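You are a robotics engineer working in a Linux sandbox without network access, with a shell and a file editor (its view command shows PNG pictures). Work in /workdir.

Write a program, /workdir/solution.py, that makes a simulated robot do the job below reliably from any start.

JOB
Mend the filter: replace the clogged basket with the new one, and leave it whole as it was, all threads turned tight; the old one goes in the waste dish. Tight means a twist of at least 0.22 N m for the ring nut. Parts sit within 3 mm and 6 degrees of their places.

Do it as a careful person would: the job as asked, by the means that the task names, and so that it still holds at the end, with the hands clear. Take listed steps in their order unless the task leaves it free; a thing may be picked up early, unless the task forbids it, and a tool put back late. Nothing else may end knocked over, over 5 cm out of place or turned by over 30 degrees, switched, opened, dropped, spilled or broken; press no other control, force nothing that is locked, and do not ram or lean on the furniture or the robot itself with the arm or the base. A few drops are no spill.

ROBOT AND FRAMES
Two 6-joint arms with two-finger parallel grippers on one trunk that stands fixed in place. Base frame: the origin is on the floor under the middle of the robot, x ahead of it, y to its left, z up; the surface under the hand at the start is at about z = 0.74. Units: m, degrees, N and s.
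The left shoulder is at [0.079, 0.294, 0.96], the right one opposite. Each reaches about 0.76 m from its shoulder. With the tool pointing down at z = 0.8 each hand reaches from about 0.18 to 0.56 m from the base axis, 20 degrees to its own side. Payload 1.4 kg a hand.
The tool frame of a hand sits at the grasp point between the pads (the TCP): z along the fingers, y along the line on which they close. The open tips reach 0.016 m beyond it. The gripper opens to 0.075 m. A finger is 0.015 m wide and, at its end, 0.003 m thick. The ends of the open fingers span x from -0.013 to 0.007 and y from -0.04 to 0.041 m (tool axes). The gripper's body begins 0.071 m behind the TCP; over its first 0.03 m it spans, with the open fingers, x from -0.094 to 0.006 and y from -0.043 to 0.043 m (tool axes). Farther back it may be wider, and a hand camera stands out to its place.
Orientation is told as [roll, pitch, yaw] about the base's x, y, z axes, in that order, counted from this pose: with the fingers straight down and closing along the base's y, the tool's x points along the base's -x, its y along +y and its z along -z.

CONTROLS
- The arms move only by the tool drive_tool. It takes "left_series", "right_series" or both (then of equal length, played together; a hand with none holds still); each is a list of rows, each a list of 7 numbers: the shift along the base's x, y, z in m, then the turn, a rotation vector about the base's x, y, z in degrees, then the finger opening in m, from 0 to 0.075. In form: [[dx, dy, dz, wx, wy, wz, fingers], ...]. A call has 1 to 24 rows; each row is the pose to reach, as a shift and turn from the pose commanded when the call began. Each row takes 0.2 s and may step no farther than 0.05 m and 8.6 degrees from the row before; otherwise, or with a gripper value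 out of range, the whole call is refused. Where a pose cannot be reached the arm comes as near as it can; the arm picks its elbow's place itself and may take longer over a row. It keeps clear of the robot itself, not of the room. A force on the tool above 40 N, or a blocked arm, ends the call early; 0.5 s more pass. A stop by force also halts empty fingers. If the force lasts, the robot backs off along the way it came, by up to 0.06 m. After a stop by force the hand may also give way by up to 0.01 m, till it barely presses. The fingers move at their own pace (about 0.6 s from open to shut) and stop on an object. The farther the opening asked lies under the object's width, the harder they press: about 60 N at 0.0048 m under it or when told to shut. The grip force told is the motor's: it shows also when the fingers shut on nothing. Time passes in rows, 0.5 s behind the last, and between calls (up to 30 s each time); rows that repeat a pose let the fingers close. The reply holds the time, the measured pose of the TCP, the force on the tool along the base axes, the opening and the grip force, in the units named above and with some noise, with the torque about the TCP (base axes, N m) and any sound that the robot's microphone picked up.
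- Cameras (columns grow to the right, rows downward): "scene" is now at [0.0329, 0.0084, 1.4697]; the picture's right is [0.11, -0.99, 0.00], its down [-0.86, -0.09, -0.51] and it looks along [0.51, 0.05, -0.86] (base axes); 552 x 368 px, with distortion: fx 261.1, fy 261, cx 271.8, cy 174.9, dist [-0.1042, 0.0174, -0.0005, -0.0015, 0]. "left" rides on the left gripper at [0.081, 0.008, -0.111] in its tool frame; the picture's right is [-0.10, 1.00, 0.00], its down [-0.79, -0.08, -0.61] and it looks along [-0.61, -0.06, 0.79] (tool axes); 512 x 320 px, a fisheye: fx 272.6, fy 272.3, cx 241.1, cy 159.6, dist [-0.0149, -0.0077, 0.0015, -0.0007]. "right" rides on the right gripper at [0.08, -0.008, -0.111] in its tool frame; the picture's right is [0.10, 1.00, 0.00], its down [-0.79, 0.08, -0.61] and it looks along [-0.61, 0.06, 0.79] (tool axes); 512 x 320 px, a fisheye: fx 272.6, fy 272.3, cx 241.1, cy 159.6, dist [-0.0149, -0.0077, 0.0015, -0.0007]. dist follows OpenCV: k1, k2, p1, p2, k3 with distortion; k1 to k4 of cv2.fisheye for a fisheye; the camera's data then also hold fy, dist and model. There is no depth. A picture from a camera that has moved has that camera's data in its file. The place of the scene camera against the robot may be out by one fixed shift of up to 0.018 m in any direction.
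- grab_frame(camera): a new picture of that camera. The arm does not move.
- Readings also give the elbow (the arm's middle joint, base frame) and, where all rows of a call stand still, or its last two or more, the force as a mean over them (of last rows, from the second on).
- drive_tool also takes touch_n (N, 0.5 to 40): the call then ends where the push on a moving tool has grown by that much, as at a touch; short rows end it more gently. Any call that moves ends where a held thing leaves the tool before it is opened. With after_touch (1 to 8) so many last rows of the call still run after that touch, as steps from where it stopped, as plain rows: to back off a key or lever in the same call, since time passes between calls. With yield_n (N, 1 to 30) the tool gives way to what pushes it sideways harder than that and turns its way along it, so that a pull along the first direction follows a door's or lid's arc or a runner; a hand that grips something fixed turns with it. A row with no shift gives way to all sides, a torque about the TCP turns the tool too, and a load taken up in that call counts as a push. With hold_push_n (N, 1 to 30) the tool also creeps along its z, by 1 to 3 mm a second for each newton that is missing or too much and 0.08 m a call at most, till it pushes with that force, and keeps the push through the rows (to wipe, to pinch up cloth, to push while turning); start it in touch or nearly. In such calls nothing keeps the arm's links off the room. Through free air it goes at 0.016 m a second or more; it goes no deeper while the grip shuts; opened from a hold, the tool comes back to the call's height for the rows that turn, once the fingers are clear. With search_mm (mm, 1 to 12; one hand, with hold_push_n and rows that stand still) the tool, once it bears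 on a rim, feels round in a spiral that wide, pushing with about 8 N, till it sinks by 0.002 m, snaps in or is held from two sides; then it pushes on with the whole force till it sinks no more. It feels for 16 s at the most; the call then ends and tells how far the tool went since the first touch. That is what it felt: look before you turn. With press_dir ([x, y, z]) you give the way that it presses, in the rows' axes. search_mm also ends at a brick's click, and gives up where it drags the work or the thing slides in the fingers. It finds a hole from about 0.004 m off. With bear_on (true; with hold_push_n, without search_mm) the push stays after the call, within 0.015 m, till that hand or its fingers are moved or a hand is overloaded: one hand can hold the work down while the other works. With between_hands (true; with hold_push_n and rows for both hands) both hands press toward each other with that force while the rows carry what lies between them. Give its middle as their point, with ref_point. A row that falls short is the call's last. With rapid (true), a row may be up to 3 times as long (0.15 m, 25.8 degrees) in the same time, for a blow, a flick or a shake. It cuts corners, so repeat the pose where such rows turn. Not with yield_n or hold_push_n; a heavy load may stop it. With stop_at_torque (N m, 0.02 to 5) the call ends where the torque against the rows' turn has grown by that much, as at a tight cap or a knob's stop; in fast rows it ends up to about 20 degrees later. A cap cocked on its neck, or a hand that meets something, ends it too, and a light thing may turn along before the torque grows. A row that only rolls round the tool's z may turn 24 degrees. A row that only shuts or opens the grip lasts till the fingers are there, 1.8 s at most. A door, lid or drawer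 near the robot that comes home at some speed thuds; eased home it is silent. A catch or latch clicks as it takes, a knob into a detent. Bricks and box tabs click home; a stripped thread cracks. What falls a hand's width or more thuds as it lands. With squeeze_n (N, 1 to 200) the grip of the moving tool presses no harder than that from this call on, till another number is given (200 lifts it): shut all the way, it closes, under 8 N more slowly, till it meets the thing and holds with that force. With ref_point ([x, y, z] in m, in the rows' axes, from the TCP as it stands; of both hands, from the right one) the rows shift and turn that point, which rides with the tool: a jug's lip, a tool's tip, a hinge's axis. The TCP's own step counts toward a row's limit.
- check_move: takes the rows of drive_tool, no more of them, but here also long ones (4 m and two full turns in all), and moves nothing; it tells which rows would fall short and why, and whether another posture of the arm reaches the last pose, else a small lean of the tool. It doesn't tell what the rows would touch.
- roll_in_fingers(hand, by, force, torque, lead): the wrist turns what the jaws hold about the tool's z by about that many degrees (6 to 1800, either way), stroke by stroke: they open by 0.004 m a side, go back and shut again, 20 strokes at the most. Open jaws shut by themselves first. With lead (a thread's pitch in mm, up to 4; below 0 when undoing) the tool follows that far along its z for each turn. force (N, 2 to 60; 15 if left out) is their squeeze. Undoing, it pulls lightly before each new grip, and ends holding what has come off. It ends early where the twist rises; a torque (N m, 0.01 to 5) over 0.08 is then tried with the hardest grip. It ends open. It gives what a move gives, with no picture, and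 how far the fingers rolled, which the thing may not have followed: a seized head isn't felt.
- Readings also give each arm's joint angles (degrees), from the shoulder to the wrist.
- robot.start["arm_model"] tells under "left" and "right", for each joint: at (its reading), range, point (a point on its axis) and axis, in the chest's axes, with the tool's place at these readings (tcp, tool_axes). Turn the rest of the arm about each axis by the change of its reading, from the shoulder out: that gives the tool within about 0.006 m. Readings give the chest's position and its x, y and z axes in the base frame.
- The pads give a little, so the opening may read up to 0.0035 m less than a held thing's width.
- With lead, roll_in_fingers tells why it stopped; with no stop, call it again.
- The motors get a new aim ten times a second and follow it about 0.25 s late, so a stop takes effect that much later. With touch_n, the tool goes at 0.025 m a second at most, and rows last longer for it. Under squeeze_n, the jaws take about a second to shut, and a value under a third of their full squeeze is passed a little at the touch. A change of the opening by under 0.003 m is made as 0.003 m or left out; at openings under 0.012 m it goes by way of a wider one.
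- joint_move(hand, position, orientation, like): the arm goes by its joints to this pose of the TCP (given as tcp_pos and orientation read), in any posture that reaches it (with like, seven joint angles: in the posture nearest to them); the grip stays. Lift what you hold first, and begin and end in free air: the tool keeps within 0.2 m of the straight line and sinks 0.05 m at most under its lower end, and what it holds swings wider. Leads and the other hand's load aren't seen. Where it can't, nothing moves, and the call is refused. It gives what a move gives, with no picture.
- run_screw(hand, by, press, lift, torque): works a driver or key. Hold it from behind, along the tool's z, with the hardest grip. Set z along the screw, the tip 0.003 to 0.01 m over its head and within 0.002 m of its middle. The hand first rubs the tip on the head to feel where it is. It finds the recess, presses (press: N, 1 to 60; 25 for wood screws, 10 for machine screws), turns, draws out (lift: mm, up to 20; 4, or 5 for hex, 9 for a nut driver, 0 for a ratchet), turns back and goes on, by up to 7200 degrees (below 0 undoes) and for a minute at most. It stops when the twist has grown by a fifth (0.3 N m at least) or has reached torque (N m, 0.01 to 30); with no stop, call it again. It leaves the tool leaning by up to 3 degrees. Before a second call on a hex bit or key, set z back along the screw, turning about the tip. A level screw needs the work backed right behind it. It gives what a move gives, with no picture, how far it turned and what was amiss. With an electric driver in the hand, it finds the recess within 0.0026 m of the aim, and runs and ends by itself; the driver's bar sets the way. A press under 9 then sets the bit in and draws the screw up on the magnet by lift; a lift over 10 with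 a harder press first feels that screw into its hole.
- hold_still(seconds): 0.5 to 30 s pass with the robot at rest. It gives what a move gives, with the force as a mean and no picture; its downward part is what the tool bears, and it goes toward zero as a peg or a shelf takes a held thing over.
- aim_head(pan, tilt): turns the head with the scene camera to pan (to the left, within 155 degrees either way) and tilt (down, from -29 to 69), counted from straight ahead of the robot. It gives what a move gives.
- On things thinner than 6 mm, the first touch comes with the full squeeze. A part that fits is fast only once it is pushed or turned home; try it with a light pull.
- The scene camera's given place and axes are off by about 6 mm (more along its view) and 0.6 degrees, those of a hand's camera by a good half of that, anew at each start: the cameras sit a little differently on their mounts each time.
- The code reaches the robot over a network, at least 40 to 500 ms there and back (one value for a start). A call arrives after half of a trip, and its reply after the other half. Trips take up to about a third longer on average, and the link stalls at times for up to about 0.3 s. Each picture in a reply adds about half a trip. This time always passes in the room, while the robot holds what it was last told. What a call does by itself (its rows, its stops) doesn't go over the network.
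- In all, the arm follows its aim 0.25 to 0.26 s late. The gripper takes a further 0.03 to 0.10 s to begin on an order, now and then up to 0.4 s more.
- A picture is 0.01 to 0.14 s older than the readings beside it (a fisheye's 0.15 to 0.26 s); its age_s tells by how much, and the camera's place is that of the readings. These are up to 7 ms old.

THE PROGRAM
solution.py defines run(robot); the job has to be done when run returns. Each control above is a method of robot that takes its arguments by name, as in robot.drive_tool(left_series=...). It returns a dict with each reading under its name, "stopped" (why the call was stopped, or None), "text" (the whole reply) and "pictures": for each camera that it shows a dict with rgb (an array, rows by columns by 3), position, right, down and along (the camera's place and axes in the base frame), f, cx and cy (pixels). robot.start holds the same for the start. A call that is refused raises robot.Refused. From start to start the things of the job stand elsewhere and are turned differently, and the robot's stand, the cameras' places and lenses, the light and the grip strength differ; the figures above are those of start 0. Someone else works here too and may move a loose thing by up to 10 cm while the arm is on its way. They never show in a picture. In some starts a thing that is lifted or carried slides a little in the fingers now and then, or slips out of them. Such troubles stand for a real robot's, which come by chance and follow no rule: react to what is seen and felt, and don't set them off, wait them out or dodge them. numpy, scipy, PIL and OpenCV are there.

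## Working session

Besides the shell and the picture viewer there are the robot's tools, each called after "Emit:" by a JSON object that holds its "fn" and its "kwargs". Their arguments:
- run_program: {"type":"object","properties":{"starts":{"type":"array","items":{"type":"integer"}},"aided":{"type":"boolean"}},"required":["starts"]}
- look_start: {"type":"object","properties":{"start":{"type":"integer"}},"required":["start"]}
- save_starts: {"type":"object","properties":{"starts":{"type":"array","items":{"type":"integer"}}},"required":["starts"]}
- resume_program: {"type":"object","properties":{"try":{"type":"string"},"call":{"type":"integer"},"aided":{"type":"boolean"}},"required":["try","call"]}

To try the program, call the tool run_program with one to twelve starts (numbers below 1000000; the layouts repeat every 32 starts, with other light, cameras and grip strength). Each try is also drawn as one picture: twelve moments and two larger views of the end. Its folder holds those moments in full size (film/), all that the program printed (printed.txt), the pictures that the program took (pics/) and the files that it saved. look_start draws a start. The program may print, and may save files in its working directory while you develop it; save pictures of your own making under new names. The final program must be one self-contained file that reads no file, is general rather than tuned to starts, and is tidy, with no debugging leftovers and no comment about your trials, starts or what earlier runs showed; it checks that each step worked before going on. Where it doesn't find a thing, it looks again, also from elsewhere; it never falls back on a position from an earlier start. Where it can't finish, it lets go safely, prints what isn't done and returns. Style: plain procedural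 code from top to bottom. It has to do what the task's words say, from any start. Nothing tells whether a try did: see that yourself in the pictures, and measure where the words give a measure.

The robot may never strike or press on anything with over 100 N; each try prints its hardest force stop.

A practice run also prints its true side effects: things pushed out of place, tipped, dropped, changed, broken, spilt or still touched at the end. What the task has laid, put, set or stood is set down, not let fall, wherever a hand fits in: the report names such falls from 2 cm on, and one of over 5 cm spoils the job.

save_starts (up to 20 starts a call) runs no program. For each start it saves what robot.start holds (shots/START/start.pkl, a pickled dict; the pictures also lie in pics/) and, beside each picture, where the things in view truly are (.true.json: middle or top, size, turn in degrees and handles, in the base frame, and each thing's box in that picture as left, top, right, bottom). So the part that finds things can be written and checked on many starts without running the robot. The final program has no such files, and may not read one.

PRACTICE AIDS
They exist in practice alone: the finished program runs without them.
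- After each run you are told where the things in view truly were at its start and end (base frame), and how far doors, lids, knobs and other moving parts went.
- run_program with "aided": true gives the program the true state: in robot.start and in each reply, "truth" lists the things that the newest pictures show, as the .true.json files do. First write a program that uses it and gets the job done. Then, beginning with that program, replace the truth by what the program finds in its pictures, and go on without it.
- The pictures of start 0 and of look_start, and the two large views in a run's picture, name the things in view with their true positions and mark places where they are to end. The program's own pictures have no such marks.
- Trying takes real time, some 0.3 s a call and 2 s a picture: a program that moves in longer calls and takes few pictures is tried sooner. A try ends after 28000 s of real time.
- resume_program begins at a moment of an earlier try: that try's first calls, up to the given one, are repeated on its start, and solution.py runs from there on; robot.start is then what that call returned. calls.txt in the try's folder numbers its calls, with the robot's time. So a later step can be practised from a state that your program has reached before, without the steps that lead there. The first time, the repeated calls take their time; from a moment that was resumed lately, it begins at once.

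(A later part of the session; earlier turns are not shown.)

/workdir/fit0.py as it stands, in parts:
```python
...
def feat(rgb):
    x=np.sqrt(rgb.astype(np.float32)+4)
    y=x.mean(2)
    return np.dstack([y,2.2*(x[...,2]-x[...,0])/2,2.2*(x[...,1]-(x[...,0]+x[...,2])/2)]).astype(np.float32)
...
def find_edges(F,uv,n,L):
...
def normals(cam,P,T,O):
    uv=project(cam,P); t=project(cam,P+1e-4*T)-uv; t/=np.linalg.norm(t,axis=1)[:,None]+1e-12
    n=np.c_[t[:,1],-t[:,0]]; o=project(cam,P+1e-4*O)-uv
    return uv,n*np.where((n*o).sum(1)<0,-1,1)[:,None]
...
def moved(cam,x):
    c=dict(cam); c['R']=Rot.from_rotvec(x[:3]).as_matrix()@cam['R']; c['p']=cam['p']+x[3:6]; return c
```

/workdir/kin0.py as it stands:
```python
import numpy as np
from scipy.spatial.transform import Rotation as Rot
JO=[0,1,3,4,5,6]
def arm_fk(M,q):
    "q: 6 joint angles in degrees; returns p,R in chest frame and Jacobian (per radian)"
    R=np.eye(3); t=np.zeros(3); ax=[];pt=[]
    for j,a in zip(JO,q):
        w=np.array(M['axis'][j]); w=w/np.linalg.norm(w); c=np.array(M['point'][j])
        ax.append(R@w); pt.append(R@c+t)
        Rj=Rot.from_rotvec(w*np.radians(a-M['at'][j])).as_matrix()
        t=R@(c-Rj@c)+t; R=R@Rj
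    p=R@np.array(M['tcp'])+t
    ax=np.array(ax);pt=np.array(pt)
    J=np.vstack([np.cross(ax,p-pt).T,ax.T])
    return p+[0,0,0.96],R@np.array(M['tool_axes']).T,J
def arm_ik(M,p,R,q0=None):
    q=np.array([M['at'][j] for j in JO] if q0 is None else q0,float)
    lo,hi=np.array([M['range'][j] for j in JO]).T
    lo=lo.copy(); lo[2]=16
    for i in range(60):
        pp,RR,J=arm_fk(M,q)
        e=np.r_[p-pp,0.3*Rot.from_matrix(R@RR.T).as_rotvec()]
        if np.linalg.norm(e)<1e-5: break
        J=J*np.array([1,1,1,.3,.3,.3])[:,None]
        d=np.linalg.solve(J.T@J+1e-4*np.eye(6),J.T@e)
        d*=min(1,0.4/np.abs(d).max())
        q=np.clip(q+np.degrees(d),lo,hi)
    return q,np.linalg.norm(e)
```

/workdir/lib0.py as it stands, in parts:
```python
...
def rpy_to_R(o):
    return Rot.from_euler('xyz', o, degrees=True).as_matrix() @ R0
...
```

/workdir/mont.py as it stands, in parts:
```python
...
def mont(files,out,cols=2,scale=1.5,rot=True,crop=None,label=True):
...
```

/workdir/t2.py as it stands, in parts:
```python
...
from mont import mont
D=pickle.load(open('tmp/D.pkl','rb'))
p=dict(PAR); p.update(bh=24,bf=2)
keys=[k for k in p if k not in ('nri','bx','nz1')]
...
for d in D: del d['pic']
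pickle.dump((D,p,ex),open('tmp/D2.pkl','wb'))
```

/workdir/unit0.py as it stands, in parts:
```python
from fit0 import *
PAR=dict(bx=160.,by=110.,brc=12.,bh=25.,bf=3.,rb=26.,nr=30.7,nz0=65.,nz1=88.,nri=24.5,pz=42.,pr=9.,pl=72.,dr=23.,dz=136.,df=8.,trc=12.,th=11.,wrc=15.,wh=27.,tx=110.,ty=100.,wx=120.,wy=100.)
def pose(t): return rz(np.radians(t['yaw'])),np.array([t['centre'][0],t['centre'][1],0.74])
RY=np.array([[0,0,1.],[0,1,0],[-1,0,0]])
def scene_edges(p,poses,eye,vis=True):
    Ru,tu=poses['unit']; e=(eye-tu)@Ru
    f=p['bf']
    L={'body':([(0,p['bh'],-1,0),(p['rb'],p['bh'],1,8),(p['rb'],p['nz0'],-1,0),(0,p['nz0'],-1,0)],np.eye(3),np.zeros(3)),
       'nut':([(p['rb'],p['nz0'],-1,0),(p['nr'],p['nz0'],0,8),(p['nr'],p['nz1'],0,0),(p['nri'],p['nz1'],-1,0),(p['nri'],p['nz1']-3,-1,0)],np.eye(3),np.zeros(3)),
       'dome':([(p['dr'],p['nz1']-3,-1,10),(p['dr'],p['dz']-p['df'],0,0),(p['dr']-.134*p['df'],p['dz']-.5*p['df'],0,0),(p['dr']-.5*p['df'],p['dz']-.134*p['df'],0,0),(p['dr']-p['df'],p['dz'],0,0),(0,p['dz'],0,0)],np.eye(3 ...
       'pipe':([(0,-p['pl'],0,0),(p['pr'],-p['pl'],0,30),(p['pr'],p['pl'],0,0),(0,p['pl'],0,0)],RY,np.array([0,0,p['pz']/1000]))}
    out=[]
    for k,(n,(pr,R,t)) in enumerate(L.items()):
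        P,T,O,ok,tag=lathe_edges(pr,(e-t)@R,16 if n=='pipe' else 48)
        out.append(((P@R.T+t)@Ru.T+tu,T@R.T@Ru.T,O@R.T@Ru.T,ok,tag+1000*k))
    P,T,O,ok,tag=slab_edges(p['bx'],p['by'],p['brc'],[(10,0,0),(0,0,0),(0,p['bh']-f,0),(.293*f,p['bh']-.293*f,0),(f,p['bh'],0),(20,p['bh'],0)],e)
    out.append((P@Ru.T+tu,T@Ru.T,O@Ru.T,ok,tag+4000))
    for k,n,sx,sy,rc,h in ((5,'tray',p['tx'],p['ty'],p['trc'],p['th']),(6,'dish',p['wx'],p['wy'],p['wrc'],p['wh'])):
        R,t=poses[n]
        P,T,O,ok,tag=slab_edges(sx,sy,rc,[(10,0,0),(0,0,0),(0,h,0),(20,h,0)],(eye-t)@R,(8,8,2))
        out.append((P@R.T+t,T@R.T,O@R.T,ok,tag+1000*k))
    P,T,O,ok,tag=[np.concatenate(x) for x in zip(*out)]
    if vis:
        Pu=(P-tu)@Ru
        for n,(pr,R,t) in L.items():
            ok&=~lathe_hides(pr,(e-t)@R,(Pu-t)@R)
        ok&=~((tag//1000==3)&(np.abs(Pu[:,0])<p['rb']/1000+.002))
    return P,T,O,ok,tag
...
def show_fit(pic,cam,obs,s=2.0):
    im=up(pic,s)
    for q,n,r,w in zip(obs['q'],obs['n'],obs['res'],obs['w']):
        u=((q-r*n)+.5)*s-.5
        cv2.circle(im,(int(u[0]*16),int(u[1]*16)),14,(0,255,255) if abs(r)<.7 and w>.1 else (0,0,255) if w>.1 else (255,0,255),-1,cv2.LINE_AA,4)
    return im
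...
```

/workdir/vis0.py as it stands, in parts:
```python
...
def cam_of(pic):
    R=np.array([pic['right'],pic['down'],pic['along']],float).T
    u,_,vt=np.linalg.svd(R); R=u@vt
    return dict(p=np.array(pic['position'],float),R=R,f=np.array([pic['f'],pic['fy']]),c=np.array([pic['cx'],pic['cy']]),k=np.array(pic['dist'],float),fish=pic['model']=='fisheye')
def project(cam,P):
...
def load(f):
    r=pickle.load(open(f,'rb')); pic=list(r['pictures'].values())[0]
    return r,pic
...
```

```bash
cd /workdir; L=($(ls runs/005_start2/pics/*_left.png)); R=($(ls runs/005_start2/pics/*_right.png)); python3 mont.py tmp/a.png 2 1.6 ${L[1]} ${L[5]} ${R[1]} ${R[2]} ${R[3]} ${R[4]}; python3 -c "
import pickle,glob
for f in sorted(glob.glob('runs/005_start2/snap*_w.pkl')): r=pickle.load(open(f,'rb'))['read']; print(r['left_width'],r['left_finger_force'])"
```

```text
0.0751 0.0
0.0599 0.0
0.045 0.2
0.0301 0.1
0.0149 0.0
0.0 45.7
0.0751 0.0
```

View /workdir/tmp/a.png

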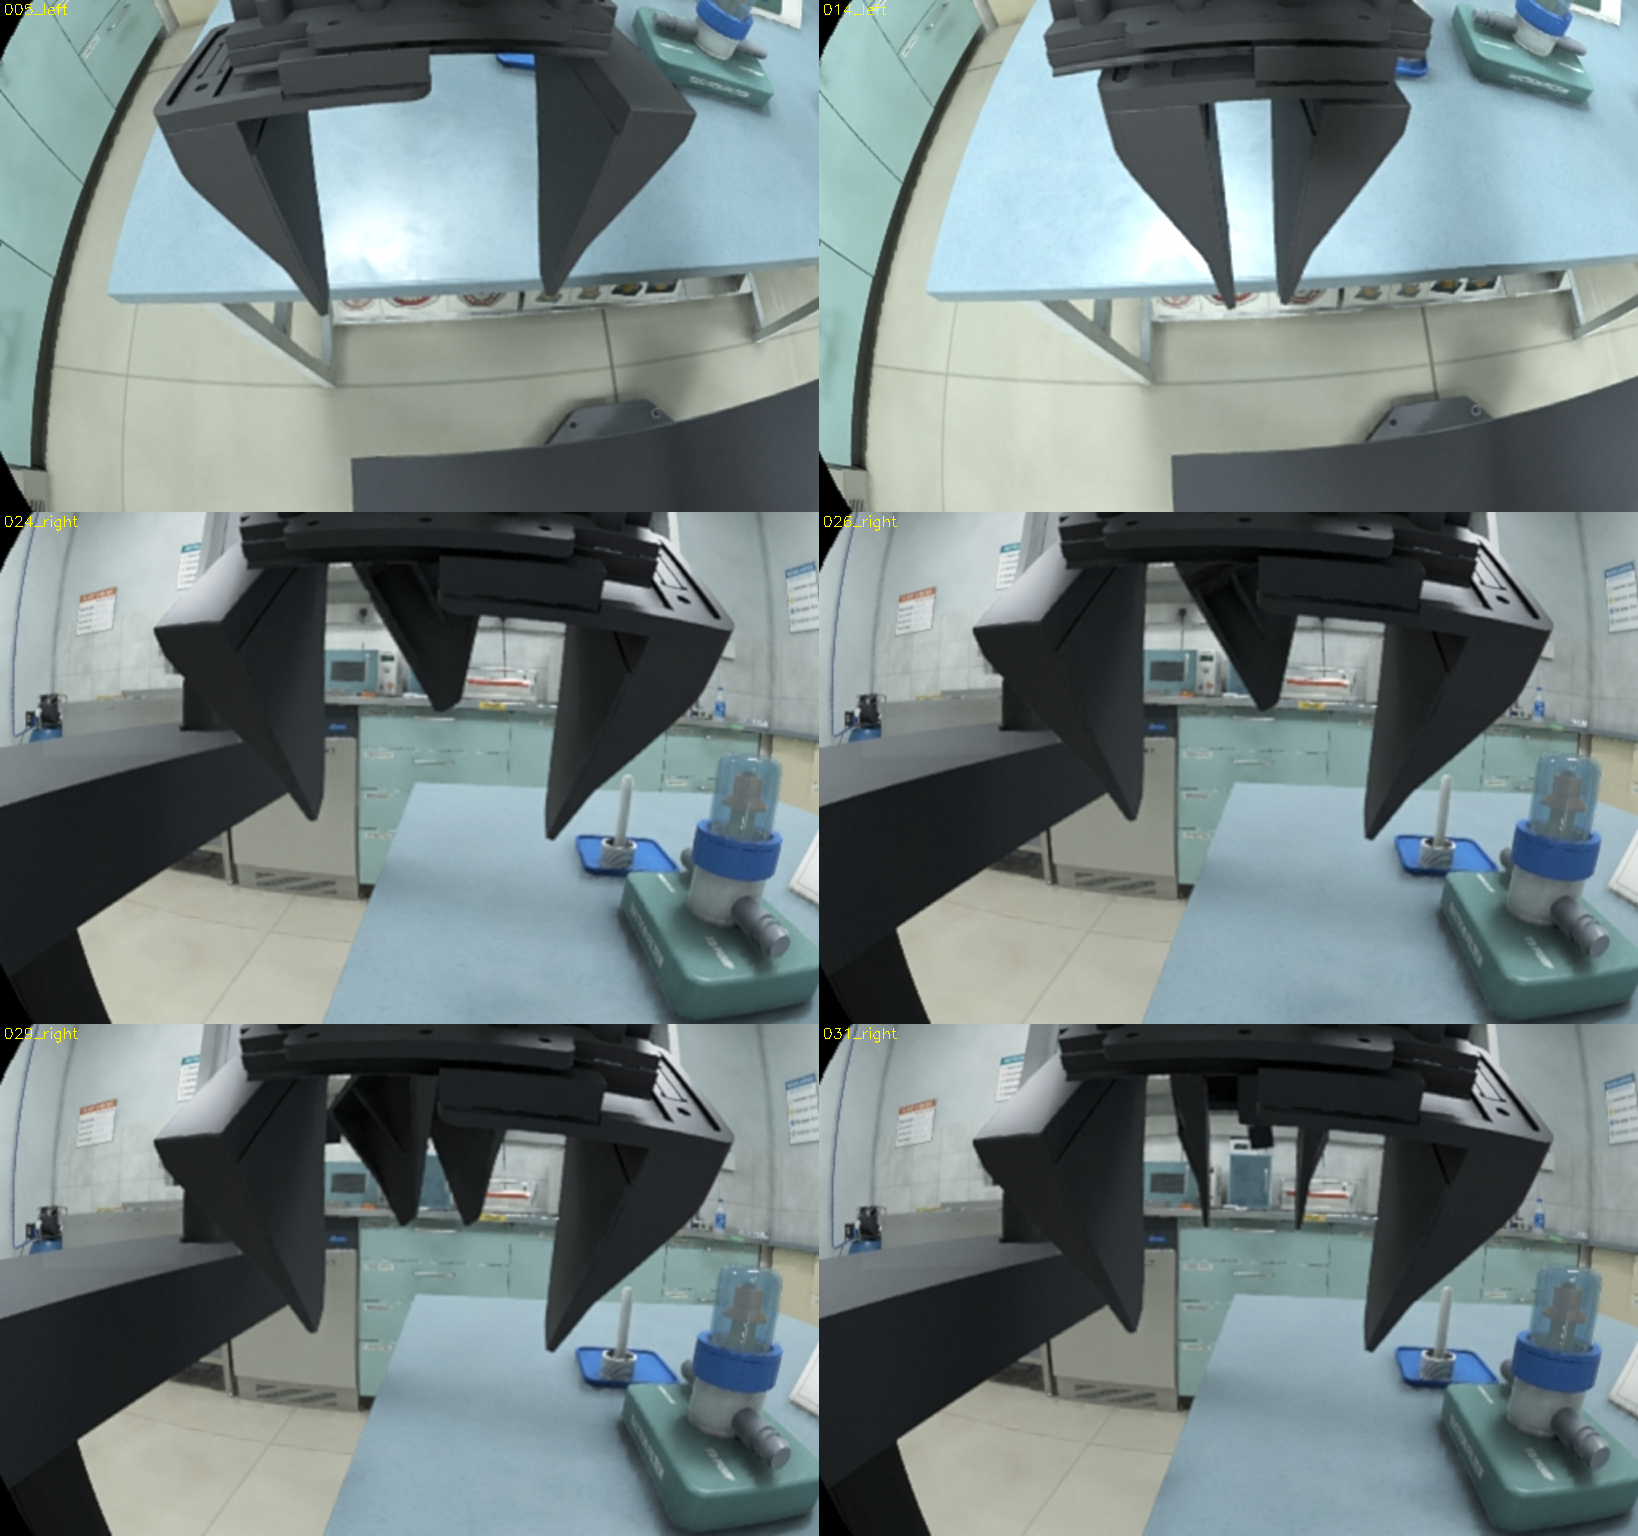

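```bash
cd /workdir; cat > t3.py <<'EOF'
from fit0 import *
from lib0 import rpy_to_R
def mount(pic,r,h):
    cam=cam_of(pic); Rt=rpy_to_R(r[h+'_orientation']); cam['p']=Rt.T@(cam['p']-r[h+'_tcp_pos']); cam['R']=Rt.T@cam['R']; return cam
if __name__=='__main__':
    fs=sorted(glob.glob('runs/005_start2/snap*_w.pkl'))[:5]
    phi=np.radians(np.arange(31,62,.1)); s=np.arange(-.9,.9,.001)
    E=[];W=[]
    for f in fs:
        r,pic=load(f); cam=mount(pic,r['read'],'left')
        D=np.stack(np.broadcast_arrays(-np.sin(phi)[:,None],s[None],np.cos(phi)[:,None]),-1)
        uv=project(cam,cam['p']+D).astype(np.float32)
        g=cv2.remap(pic['rgb'].mean(2).astype(np.float32),uv[...,0],uv[...,1],cv2.INTER_CUBIC)
        e=np.full((len(phi),4),np.nan)
        for i in range(len(phi)):
            b=g[i]<125; k=np.where(b[1:]!=b[:-1])[0]
            k=k[(s[k]>-.75)&(s[k]<.62)]
            if len(k)==4:
                d=np.abs(np.gradient(gaussian_filter1d(g[i],3)))
                e[i]=[s[j-8+d[j-8:j+9].argmax()] for j in k]
        E.append(e);W.append(r['read']['left_width'])
    E=np.array(E);W=np.array(W); print(cam['p'])
    for i in range(0,len(phi),10):
        row=[]
        for k in range(4):
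            ok=np.isfinite(E[:,i,k]); sg=-1 if k<2 else 1
            if ok.sum()<3: row.append('      -       '); continue
            a,b=np.polyfit(sg*W[ok]/2,E[ok,i,k],1); rho=1/a
            row.append('%6.1f %5.1f %6.1f'%((cam['p'][0]-rho*np.sin(phi[i]))*1e3,(b*rho+cam['p'][1])*1e3,(cam['p'][2]+rho*np.cos(phi[i]))*1e3))
        print('%.0f'%np.degrees(phi[i]),' | '.join(row))
EOF
python3 t3.py
```

```text
[ 0.07914947  0.00889133 -0.11056494]
31       -        |       -        |       -        |       -       
32       -        |       -        |       -        |       -       
33       -        |       -        |       -        |       -       
34    4.3  -6.1    0.4 |   -5.7  -0.7   15.2 |   -5.2  -0.5   14.5 |    4.4   5.0    0.2
35    4.6  -6.6   -4.1 |   -8.1  -0.8   14.0 |   -7.3  -0.5   13.0 |    4.2   5.7   -3.6
36    4.3  -7.5   -7.6 |   -9.9  -0.9   11.9 |   -9.1  -0.4   11.0 |    4.7   6.2   -8.1
37    3.9  -8.3  -10.8 |  -12.0  -1.0   10.4 |  -11.1  -0.4    9.2 |    4.8   6.8  -11.9
38    4.9  -9.0  -15.6 |  -13.0  -0.6    7.3 |  -13.0  -0.4    7.3 |    5.1   7.9  -15.7
39    4.6 -10.6  -18.5 |  -15.6  -0.8    6.4 |  -14.8  -0.4    5.5 |    5.3   9.3  -19.4
40    4.9 -11.8  -22.1 |  -17.2  -0.8    4.3 |  -16.8  -0.3    3.8 |    5.0  10.7  -22.2
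41    4.6 -13.3  -24.8 |  -19.2  -0.9    2.6 |  -18.4  -0.4    1.7 |    5.2  11.9  -25.5
42    4.8 -14.4  -28.0 |  -20.8  -0.9    0.4 |  -19.6  -0.4   -0.9 |    5.0  13.2  -28.2
43    4.4 -15.9  -30.4 |  -22.7  -1.1   -1.4 |  -22.1  -0.2   -2.0 |    4.7  14.5  -30.7
44    5.0 -16.6  -33.8 |  -25.0  -1.4   -2.7 |  -23.3  -0.2   -4.4 |    5.0  15.6  -33.8
45    5.0 -17.8  -36.4 |  -26.0  -1.3   -5.4 |  -25.6  -0.0   -5.8 |    4.7  16.8  -36.1
46    4.8 -19.0  -38.8 |  -27.4  -1.3   -7.7 |  -26.6   0.1   -8.5 |    4.9  17.8  -38.9
47    4.7 -20.0  -41.2 |  -29.0  -1.4   -9.7 |  -28.5   0.2  -10.1 |    4.6  19.0  -41.1
48    4.8 -21.0  -43.7 |  -30.3  -1.4  -12.0 |  -30.7   0.4  -11.6 |    4.7  19.9  -43.6
49    5.0 -21.9  -46.1 |  -31.8  -1.5  -14.1 |  -31.6   0.4  -14.3 |    4.8  20.8  -45.9
50    5.0 -22.8  -48.4 |  -34.1  -1.8  -15.5 |  -33.9   0.5  -15.7 |    4.9  21.6  -48.3
51    4.7 -23.9  -50.3 |  -35.7  -1.9  -17.5 |  -34.6   0.5  -18.4 |    4.1  22.7  -49.8
52    5.3 -24.3  -52.9 |  -36.9  -1.9  -19.9 |  -38.3   0.8  -18.8 |    4.0  23.2  -51.9
53    4.9 -25.5  -54.6 |  -38.7  -2.0  -21.8 |  -38.9   0.8  -21.6 |    3.4  23.9  -53.5
54    4.7 -25.7  -56.4 |  -40.0  -2.0  -24.0 |  -41.4   1.1  -23.0 |    2.7  24.2  -55.0
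55    4.9 -25.5  -58.6 |  -41.7  -2.1  -25.9 |  -41.9   1.0  -25.8 |    3.1  24.1  -57.3
56    4.7 -25.7  -60.4 |  -43.9  -2.3  -27.6 |  -44.4   1.3  -27.2 |    2.4  24.4  -58.8
57    4.5 -25.7  -62.1 |  -46.3  -2.6  -29.1 |  -45.8   1.2  -29.4 |    2.4  24.4  -60.7
58    1.8 -25.8  -62.2 |  -49.8  -3.0  -30.0 |  -47.2   1.4  -31.6 |    1.8  24.7  -62.2
59       -        |       -        |       -        |       -       
60       -        |       -        |       -        |       -       
61       -        |       -        |       -        |       -       
```

```bash
cd /workdir; cat > t4.py <<'EOF'
from t3 import *
from mont import mont
def finger_edges(w,p):
    out=[]
    zo=np.array([10,6,2,-2,-6,-10,-14,-18,-22,-26,-30,-34,-38,-42,-46,-50.])
    yo=np.interp(-zo,[-15,15,27,50],[p['y0'],p['y1'],p['y2'],p['y3']]); yo2=np.interp(-zo+.01,[-15,15,27,50],[p['y0'],p['y1'],p['y2'],p['y3']])
    zi=np.linspace(12,-20,16)
    for sg in (-1,1):
        out.append((np.c_[0*zo+p['xn'],sg*(yo+w*500),zo],np.c_[0*zo,sg*(yo2-yo)*100,-1+0*zo],np.tile([0,sg,0],(16,1)),np.zeros(16)))
        out.append((np.c_[p['xf']+p['sf']*zi,0*zi+sg*(w*500+p['yi']),zi],np.tile([p['sf'],0,1],(16,1)),np.tile([0,-sg,0],(16,1)),np.ones(16)))
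        out.append((np.c_[[p['xt']]*4,sg*(w*500+np.linspace(1,2,4)),[p['zt']]*4],np.tile([0,1,0],(4,1)),np.tile([1,0,1],(4,1)),np.full(4,2)))
    P,T,O,tag=[np.concatenate(x) for x in zip(*out)]
    return P/1000,T,O,tag
def fit_mount(pic,cam,w,p):
    F=feat(pic['rgb']); cam0=cam; cam=dict(cam); Y=cv2.GaussianBlur(F[...,0],(0,0),1)
    P,T,O,tag=finger_edges(w,p); uv,n=normals(cam,P,T,O)
    best=(-1e9,0)
    for d in np.stack(np.meshgrid(*[np.arange(-9,9.1,1.5)/1000]*3),-1).reshape(-1,3):
        uv=project(cam,P-d); a=np.round(uv+2*n).astype(int); b=np.round(uv-2*n).astype(int)
        s=np.clip(Y[a[:,1],a[:,0]]-Y[b[:,1],b[:,0]],-1,2.5).sum()
        if s>best[0]: best=(s,d)
    cam['p']=cam['p']+best[1]
    for L in (4,3,2,2):
        uv,n=normals(cam,P,T,O); off,st=find_edges(F,uv,n,L)
        J=np.stack([((project(moved(cam,e*1e-5),P)-uv)*n).sum(1)/1e-5 for e in np.eye(6)],1)
        w0=np.clip(st/0.6,0,1)**2; x=np.zeros(6)
        prior=np.diag([1/.004**2]*3+[1/.004**2]*3)*.5; x0=np.r_[Rot.from_matrix(cam0['R']@cam['R'].T).as_rotvec(),cam0['p']-cam['p']]
        for it in range(5):
            ww=w0/(1+((off-J@x)/(L*.25))**2); x=np.linalg.solve(J.T@(J*ww[:,None])+prior,J.T@(ww*off)+prior@x0)
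        cam=moved(cam,x)
    return cam,dict(q=uv+off[:,None]*n,n=n,w=w0,res=off-J@x,tag=tag)
FP=dict(y0=3,y1=8.3,y2=13.4,y3=23,xn=4.7,xf=-19.5,sf=.89,yi=0,xt=4.,zt=15)
if __name__=='__main__':
  D=[]
  for s in range(32):
    st=pickle.load(open(f'shots/{s}/start.pkl','rb'))
    for h in ('left','right'): D.append(dict(pic=st['pictures'][h],cam0=mount(st['pictures'][h],st,h),w=.075,h=h,g=len(D)))
  for f in sorted(glob.glob('runs/005_start2/snap*_w.pkl'))[:4]:
    r,pic=load(f); D.append(dict(pic=pic,cam0=mount(pic,r['read'],'left'),w=r['read']['left_width'],h='x',g=4))
  p=dict(FP); keys=['y0','y1','y2','y3','xn','xf','sf','zt','yi']
  for it in range(4):
    H={};ng=len(keys); HH=np.zeros((ng,ng)); g=np.zeros(ng)
    for d in D:
        d['cam'],o=fit_mount(d['pic'],d['cam0'],d['w'],p); d['obs']=o
        def res(cam,p): return ((o['q']-project(cam,finger_edges(d['w'],p)[0]))*o['n']).sum(1)
        r=res(d['cam'],p); w=o['w']/(1+(r/.6)**2)*(10 if d['g']==4 else 1)
        Jc=np.stack([(r-res(moved(d['cam'],e*1e-6),p))/1e-6 for e in np.eye(6)],1)
        Jg=np.stack([(r-res(d['cam'],{**p,k:p[k]+.001}))/.001 for k in keys],1)
        x0=np.r_[Rot.from_matrix(d['cam']['R']@d['cam0']['R'].T).as_rotvec(),d['cam']['p']-d['cam0']['p']]
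        H.setdefault(d['g'],[]).append((Jc,Jg,r+Jc@x0,w))
    for v in H.values():
        Jc,Jg,r,w=[np.concatenate(x) for x in zip(*v)]
        A=np.linalg.inv(Jc.T@(Jc*w[:,None])+np.eye(6)*.5/.004**2); B=Jc.T@(Jg*w[:,None]); c=Jc.T@(w*r)
        HH+=Jg.T@(Jg*w[:,None])-B.T@A@B; g+=Jg.T@(w*r)-B.T@A@c
    x=np.linalg.solve(HH+np.eye(ng)*.1,g)
    for k,v in zip(keys,x): p[k]+=v
    X=np.array([np.r_[Rot.from_matrix(d['cam']['R']@d['cam0']['R'].T).as_rotvec(degrees=True),1000*(d['cam']['p']-d['cam0']['p'])] for d in D])
    print({k:round(float(v),2) for k,v in p.items()}); print(X[:64].mean(0).round(2),X[:64].std(0).round(2),np.median([np.median(abs(d['obs']['res'])) for d in D]))
  print(X[4].round(2)); print(X[64:].round(2)); print([round((abs(d['obs']['res'])<.7).mean(),2).item() for d in D])
  print(np.array([d['cam']['p'] for d in D[:64:2]]).std(0),np.array([d['cam0']['p'] for d in D[:64:2]]).std(0))
  mont([show_fit(d['pic'],d['cam'],d['obs'],2.2)[250:650,200:950] for d in (D[0],D[1],D[8],D[67])],'tmp/a.png',2,1)
EOF
time python3 t4.py
```

```text
{'y0': 2.18, 'y1': 8.01, 'y2': 13.22, 'y3': 22.85, 'xn': 6.05, 'xf': -18.45, 'sf': 0.74, 'yi': 0.3, 'xt': 4.0, 'zt': 17.31}
[-0.08 -0.03  0.04 -2.01  0.31 -0.45] [0.14 0.05 0.08 3.19 2.24 3.85] 0.35188371423234877
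{'y0': 2.04, 'y1': 7.79, 'y2': 13.05, 'y3': 22.67, 'xn': 6.48, 'xf': -18.25, 'sf': 0.71, 'yi': 0.4, 'xt': 4.0, 'zt': 17.61}
[-0.09  0.02  0.02 -0.73  0.27 -0.85] [0.14 0.11 0.12 3.19 2.25 3.9 ] 0.16249200834460312
{'y0': 2.02, 'y1': 7.68, 'y2': 12.92, 'y3': 22.54, 'xn': 6.57, 'xf': -18.21, 'sf': 0.69, 'yi': 0.46, 'xt': 4.0, 'zt': 17.4}
[-0.09  0.    0.02 -0.3   0.27 -1.24] [0.14 0.12 0.12 3.19 2.24 3.89] 0.15327923756388268
{'y0': 2.01, 'y1': 7.58, 'y2': 12.79, 'y3': 22.41, 'xn': 6.58, 'xf': -18.07, 'sf': 0.69, 'yi': 0.47, 'xt': 4.0, 'zt': 17.1}
[-0.09 -0.    0.02 -0.18  0.27 -1.6 ] [0.14 0.12 0.12 3.19 2.24 3.9 ] 0.147083555524229
[ 0.02  0.08  0.02  1.31  0.77 -0.25]
[[ 0.04  0.04  0.05  1.31  0.71 -0.24]
 [ 0.02  0.08 -0.    1.28  0.91  0.19]
 [ 0.02  0.04  0.04  1.36  0.61 -0.38]
 [-0.01 -0.07 -0.07  1.71  0.51 -0.67]]
[0.99, 0.94, 0.97, 1.0, 0.99, 0.99, 1.0, 0.99, 1.0, 0.99, 1.0, 0.96, 1.0, 0.99, 0.99, 0.96, 0.93, 1.0, 0.9, 0.96, 0.93, 0.97, 0.97, 0.99, 1.0, 0.97, 1.0, 0.9, 0.99, 0.99, 1.0, 0.97, 1.0, 0.99, 1.0, 0.99, 0.9, 0.99, 0.99, 0.96, 0.99, 0.97, 0.99, 0.97, 0.99, 1.0, 0.99, 1.0, 0.97, 0.97, 1.0, 0.97, 1.0, 0.99, 0.99, 1.0, 0.96, 0.92, 1.0, 0.99, 1.0, 1.0, 0.99, 0.99, 0.96, 1.0, 0.96, 0.9]
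[0.00279484 0.00241653 0.00286505] [0.00104284 0.00090925 0.0001638 ]Traceback (most recent call last):
  File "/workdir/t4.py", line 61, in <module>
    mont([show_fit(d['pic'],d['cam'],d['obs'],2.2)[250:650,200:950] for d in (D[0],D[1],D[8],D[67])],'tmp/a.png',2,1)
          ^^^^^^^^
NameError: name 'show_fit' is not defined

real	0m20.914s
user	0m20.792s
sys	0m0.292s
```

View /workdir/tmp/a.png

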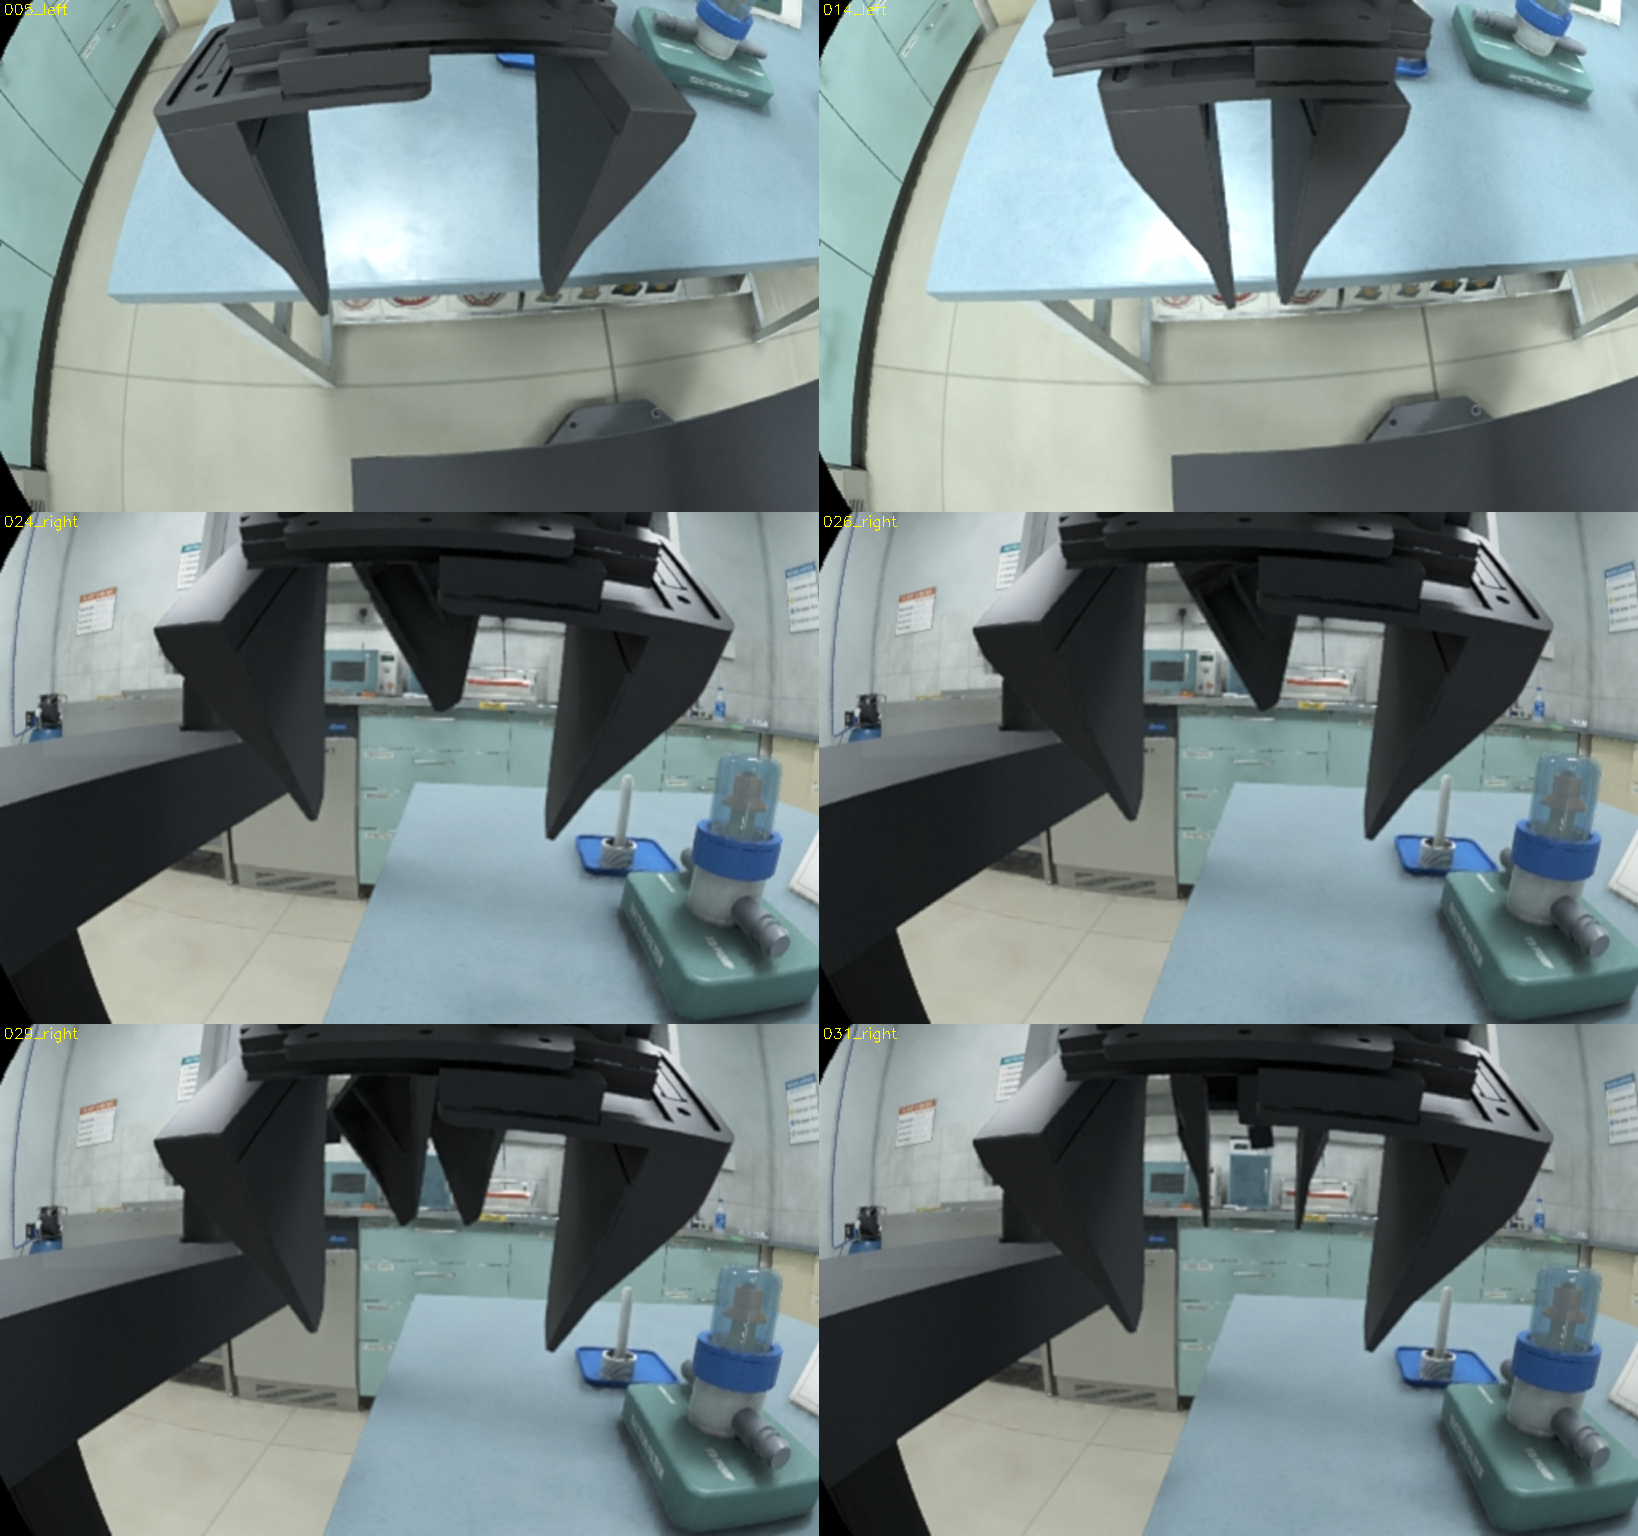

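```bash
cd /workdir; sed -i "s/^from mont import mont/from mont import mont\nfrom unit0 import show_fit/; s/^FP=.*/FP=dict(y0=2.,y1=7.7,y2=12.9,y3=22.5,xn=6.6,xf=-18.2,sf=.69,yi=.45,xt=6.,zt=16.)/; s/,'zt','yi'\]/,'yi']/; s/; print(\[round((abs.*$//" t4.py; python3 t4.py | tail -8
python3 - <<'EOF'
s=open('unit0.py').read()
s=s.replace("PAR=dict(","PAR0=dict(").replace("def pose(t)","""PAR={'bx': 160.0, 'by': 110., 'brc': 15.0, 'bh': 30.0, 'bf': 4.0, 'bb':3.,'rb': 26.7, 'nr': 30.9, 'nz0': 65., 'nz1': 88.0, 'nc':1.,'nri': 24.5, 'pz': 43.6, 'pr': 8.6,'pr2':8., 'pl': 74.9, 'dr': 23.2, 'dz': 136.4, 'df': 8.3, 'trc': 14.4, 'th': 10.5, 'wrc': 14.6, 'wh': 26.5, 'tx': 109, 'ty': 99, 'wx': 119, 'wy': 99,'ti':2.,'wi':4.}
def pose(t)""")
s=s.replace("[(10,0,0),(0,0,0),(0,p['bh']-f,0)","[(10,0,0),(p['bb'],0,0),(.293*p['bb'],.293*p['bb'],0),(0,p['bb'],0),(0,p['bh']-f,0)")
s=s.replace("(p['nr'],p['nz1'],0,0),","(p['nr'],p['nz1']-p['nc'],0,0),(p['nr']-p['nc'],p['nz1'],0,0),")
s=s.replace("(p['pr'],-p['pl'],0,30),(p['pr'],p['pl'],0,0)","(p['pr2'],-p['pl'],0,4),(p['pr'],-55,-1,22),(p['pr'],55,-1,4),(p['pr2'],p['pl'],0,0)")
s=s.replace("for k,n,sx,sy,rc,h in ((5,'tray',p['tx'],p['ty'],p['trc'],p['th']),(6,'dish',p['wx'],p['wy'],p['wrc'],p['wh'])):","for k,n,sx,sy,rc,h,ins in ((5,'tray',p['tx'],p['ty'],p['trc'],p['th'],p['ti']),(6,'dish',p['wx'],p['wy'],p['wrc'],p['wh'],p['wi'])):")
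s=s.replace("[(10,0,0),(0,0,0),(0,h,0),(20,h,0)]","[(20,0,0),(ins,0,0),(0,h,0),(20,h,0)]")
open('unit0.py','w').write(s)
s=open('t2.py').read()
s=s.replace("D=pickle.load(open('tmp/D.pkl','rb'))","D=pickle.load(open('tmp/D2.pkl','rb'))[0]").replace("; p.update(bh=24,bf=2)","").replace("open('tmp/D2.pkl','wb')","open('tmp/D3.pkl','wb')").replace("it<4","it<2")
open('t2.py','w').write(s)
EOF
python3 t2.py
cat > t5.py <<'EOF'
from t4 import *
from kin0 import *
D,p,ex=pickle.load(open('tmp/D3.pkl','rb'))
for s in (0,4):
  st=pickle.load(open(f'shots/{s}/start.pkl','rb'))
  for h in ('left','right'):
    m,_=fit_mount(st['pictures'][h],mount(st['pictures'][h],st,h),.075,FP)
    M=st['arm_model'][h]; print(s,h)
    for d in D:
        if d['s']!=s or h not in d['f']: continue
        r=load(d['f'])[0]['read']; q=np.array(r[h+'_joint angles'])[JO]
        Rt=d['cam']['R']@m['R'].T; pt=d['cam']['p']-Rt@m['p']; Rr=rpy_to_R(r[h+'_orientation'])
        e=np.r_[pt-r[h+'_tcp_pos'],Rot.from_matrix(Rt@Rr.T).as_rotvec()]
        J=arm_fk(M,q)[2]
        print(np.round(q).astype(int),np.round(e[:3]*1e3,1),'rot in tool',np.round(np.degrees(Rr.T@e[3:]),1),'dq',np.round(np.degrees(np.linalg.solve(J,e)),1))
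EOF
python3 t5.py
```

```text
{'y0': 2.0, 'y1': 7.47, 'y2': 12.64, 'y3': 22.25, 'xn': 8.07, 'xf': -16.45, 'sf': 0.69, 'yi': 0.49, 'xt': 6.0, 'zt': 16.0}
[-0.09  0.01  0.02  1.16  0.27 -2.05] [0.14 0.11 0.12 3.2  2.24 3.9 ] 0.14121103135936436
[ 0.02  0.09  0.01  2.65  0.76 -0.68]
[[ 0.03  0.05  0.05  2.64  0.72 -0.65]
 [ 0.01  0.08 -0.03  2.66  0.86 -0.32]
 [ 0.01  0.04  0.03  2.72  0.57 -0.82]
 [-0.02 -0.05 -0.08  2.97  0.47 -1.  ]]
[0.00280146 0.00241235 0.00286941] [0.00104284 0.00090925 0.0001638 ]
0 0.3780507742594182
1 0.2901021390986529
2 0.24792980064060305
3 0.2397042923807354
4 0.23629732306025963
5 0.23494940635067155
6 0.23558119027143673
{'bx': 160.0, 'by': 110.2, 'brc': 14.7, 'bh': 28.5, 'bf': 8.7, 'bb': 1.6, 'rb': 26.5, 'nr': 30.8, 'nz0': 61.5, 'nz1': 88.0, 'nc': 4.8, 'nri': 24.5, 'pz': 40.7, 'pr': 9.0, 'pr2': 7.1, 'pl': 75.8, 'dr': 23.0, 'dz': 132.5, 'df': 7.8, 'trc': 13.9, 'th': 6.7, 'wrc': 17.3, 'wh': 21.1, 'tx': 107.5, 'ty': 97.3, 'wx': 119.6, 'wy': 100.3, 'ti': -0.8, 'wi': 2.2}
{0: array([-3.7,  3.6,  0.1, -0. , -4.4,  0.1, -0. ]), 4: array([-0.1,  1.9, -0.2,  0. ,  0.9, -0.2,  0.1])}
0 left
[25 17 90 74 90  0] [ 0.9  2.  -4.7] rot in tool [-1.6 -0.1  2.3] dq [ 0.7 -0.1  1.1 -1.1  1.6 -1.6]
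[25 21 90 54 90  0] [-0.4  1.1 -5.1] rot in tool [-1.4  0.2  2.6] dq [ 0.8  0.1  1.  -0.9  1.6 -1.9]
[ 25   9 109  32  90   1] [ 0.7  1.  -5.9] rot in tool [-1.1  0.5  2.6] dq [ 0.7  0.7  0.4 -0.6  1.4 -2. ]
[ 29  11 105  39 108  35] [ 0.3  2.4 -4.8] rot in tool [-1.3 -0.7  2.7] dq [ 0.6  0.6  0.5 -0.7  1.7 -2.1]
[ 21  11 106  39  72 -35] [ 1.  -0.2 -6.1] rot in tool [-0.7  1.3  2.6] dq [ 0.9  0.7  0.3 -0.5  1.6 -2. ]
[ 11   0 117  42  68 -45] [ 0.3  0.9 -4.8] rot in tool [-0.7  1.2  2.3] dq [ 0.8  0.1  0.8 -0.8  1.6 -1.7]
[ 11   6 128  25  68 -45] [ 1.5  0.5 -5.5] rot in tool [-0.5  1.2  2.4] dq [ 0.8  0.8  0.3 -0.9  1.5 -1.8]
[ 25  -4 140  15  90   0] [ 1.3  3.3 -5.5] rot in tool [-1.4  0.3  2.4] dq [ 0.5  0.9  0.5 -1.2  1.6 -2. ]
[ 39   6 128  25 112  45] [ 1.   3.4 -4.4] rot in tool [-1.4 -1.2  2.6] dq [ 0.7  0.9  0.3 -0.9  2.1 -1.8]
[ 35  12 119  42  97  45] [ 0.7  2.3 -5.5] rot in tool [-1.4 -1.3  2.5] dq [ 0.9  0.8  0.4 -0.9  2.1 -1.6]
[ 25   8 124  38  90   0] [ 1.3  1.9 -5.4] rot in tool [-1.6 -0.2  2.5] dq [ 0.9  0.5  0.8 -1.5  1.8 -1.6]
[ 13  15 114  45  82 -56] [ 1.9  0.6 -2.9] rot in tool [-0.3  1.4  2.6] dq [ 0.7  0.7 -0.1 -0.2  1.4 -1.9]
[ 24  -9 123  56  90  -1] [ 0.4  3.  -5.6] rot in tool [-1.5 -0.3  2.3] dq [ 0.8 -0.3  1.5 -1.5  1.7 -1.6]
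[ 24  -1 110  71  90  -1] [ 1.1  3.4 -4.5] rot in tool [-1.4 -0.2  2.3] dq [ 0.5 -0.2  1.2 -1.2  1.4 -1.8]
0 right
[51 53 41 56 90  0] [-3.2  5.6 -4.1] rot in tool [ 1.5 -2.1  1.9] dq [ 1.  -3.4  7.9 -6.6  2.   2.7]
[ 60  39  66  52 110  39] [-3.7  6.5 -2.9] rot in tool [ 0.1 -2.8  2.5] dq [ 1.4 -1.4  3.7 -4.1  2.4  3.1]
[ 60  40  78  38 110  40] [-2.9  5.9 -2.5] rot in tool [ 0.  -2.8  2.6] dq [ 1.2 -1.   3.  -3.9  2.3  3. ]
[52 32 95 24 90  0] [-4.8  5.6 -2.7] rot in tool [ 1.6 -2.1  1.9] dq [ 1.4 -0.9  2.8 -4.   2.3  3.1]
[ 43  40  79  38  70 -40] [-4.1  4.3 -3.3] rot in tool [ 2.3 -0.3  1.2] dq [ 1.2 -1.3  3.4 -4.2  2.   3. ]
[ 45  50  59  64  83 -41] [-2.4  3.2 -4.4] rot in tool [ 2.4 -0.4  1.8] dq [ 0.9 -1.9  4.5 -4.6  1.7  2.9]
[51 44 70 56 90  0] [-3.1  6.  -5.7] rot in tool [ 1.9 -2.   2.2] dq [ 1.2 -1.2  3.3 -4.1  2.1  3.4]
[59 55 50 69 98 52] [-1.6  6.4 -6.6] rot in tool [-0.4 -3.1  2.4] dq [ 1.2 -2.2  5.5 -5.4  2.3  3.2]
[52 31 77 63 90  0] [-4.3  6.3 -4.5] rot in tool [ 1.8 -2.2  1.8] dq [ 1.5 -1.6  3.5 -4.   2.1  3.3]
[52 42 51 87 90  0] [-4.4  6.6 -5.7] rot in tool [ 1.8 -2.3  1.9] dq [ 1.4 -2.8  5.7 -5.2  1.8  3.3]
4 left
[20 42 51 86 90  0] [ 0.1 -8.6 -8.3] rot in tool [ 0.5 -5.2 -4.5] dq [  0.4  -6.8  12.7 -11.   -0.5   4.9]
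[20 46 50 69 90  0] [  0.3 -10.   -3.6] rot in tool [ 0.5 -4.9 -4.2] dq [  0.6  -6.5  12.7 -11.1  -0.3   4.7]
[20 30 81 39 90  0] [-10.1   2.6   4.1] rot in tool [ 1.2 -7.2 -3.3] dq [ -0.7  -9.   15.2 -13.4  -1.6   2.8]
[ 24  33  75  47 108  34] [0.3 0.6 2. ] rot in tool [ 3.6 -2.1 -4. ] dq [-1.  -4.4  7.4 -7.3 -2.2  1.8]
[ 17  33  75  47  73 -34] [ 1.2 -0.1  4. ] rot in tool [-1.  -3.7 -3. ] dq [-0.8 -3.   4.8 -5.5 -1.6  3.3]
[ 10  21  92  45  70 -41] [-4.3 -1.9  4.6] rot in tool [-2.9 -3.6 -3. ] dq [-0.1 -4.7  6.6 -6.8 -0.2  4.7]
[ 10  25 102  30  70 -41] [-3.9 -2.3  4.2] rot in tool [-2.8 -3.8 -2.8] dq [-0.1 -4.2  6.4 -7.3 -0.4  4.5]
[ 20  16 117  17  90   0] [-3.2 -4.9  6.2] rot in tool [ 0.2 -4.9 -4.4] dq [ 0.3 -4.   5.5 -6.4 -0.2  4.6]
[ 31  24 104  29 111  41] [-2.2 -8.1  3.6] rot in tool [ 3.1 -3.3 -6.2] dq [ 0.8 -3.8  5.9 -6.7  0.1  5.2]
[28 31 91 50 97 42] [-1.6 -9.2 -1.4] rot in tool [ 3.5 -3.6 -4.9] dq [ 0.8 -4.3  7.1 -7.8 -0.1  5.1]
[20 27 98 45 90  0] [-1.9 -6.8 -1.3] rot in tool [ 0.3 -5.1 -4.4] dq [ 0.4 -4.2  6.6 -7.5 -0.2  4.8]
[ 11  35  85  54  82 -53] [-3.6 -2.2 -0.5] rot in tool [-3.7 -3.3 -4.1] dq [-0.1 -4.7  7.6 -7.9 -0.5  4.7]
[ 20  12 101  56  90  -1] [-1.8 -6.2 -1.4] rot in tool [ 0.4 -5.2 -4.6] dq [ 0.3 -4.6  6.  -6.6 -0.4  4.9]
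[20 21 85 75 90  0] [-3.4 -5.8 -6.7] rot in tool [ 0.4 -5.7 -4.8] dq [ 0.3 -5.7  8.3 -8.3 -0.5  5. ]
4 right
[ 52  59  45  53 110  39] [  3.1 -10.  -12.8] rot in tool [ 3.5  0.4 -0.1] dq [-0.2  2.1 -1.5  2.   2.4  0.6]
[44 45 72 33 90  0] [ -0.6  -8.5 -12.8] rot in tool [2.2 2.8 0.8] dq [ 0.   1.7 -1.   2.   2.2  0.8]
[ 36  58  46  52  70 -38] [ -1.7  -7.3 -13. ] rot in tool [-0.3  3.4  2. ] dq [-0.   2.7 -3.2  3.5  1.9  1. ]
[44 49 46 75 90 -1] [ 0.6 -9.4 -9.1] rot in tool [2.6 2.6 1. ] dq [-0.   1.4 -0.4  1.5  2.6  1. ]
```

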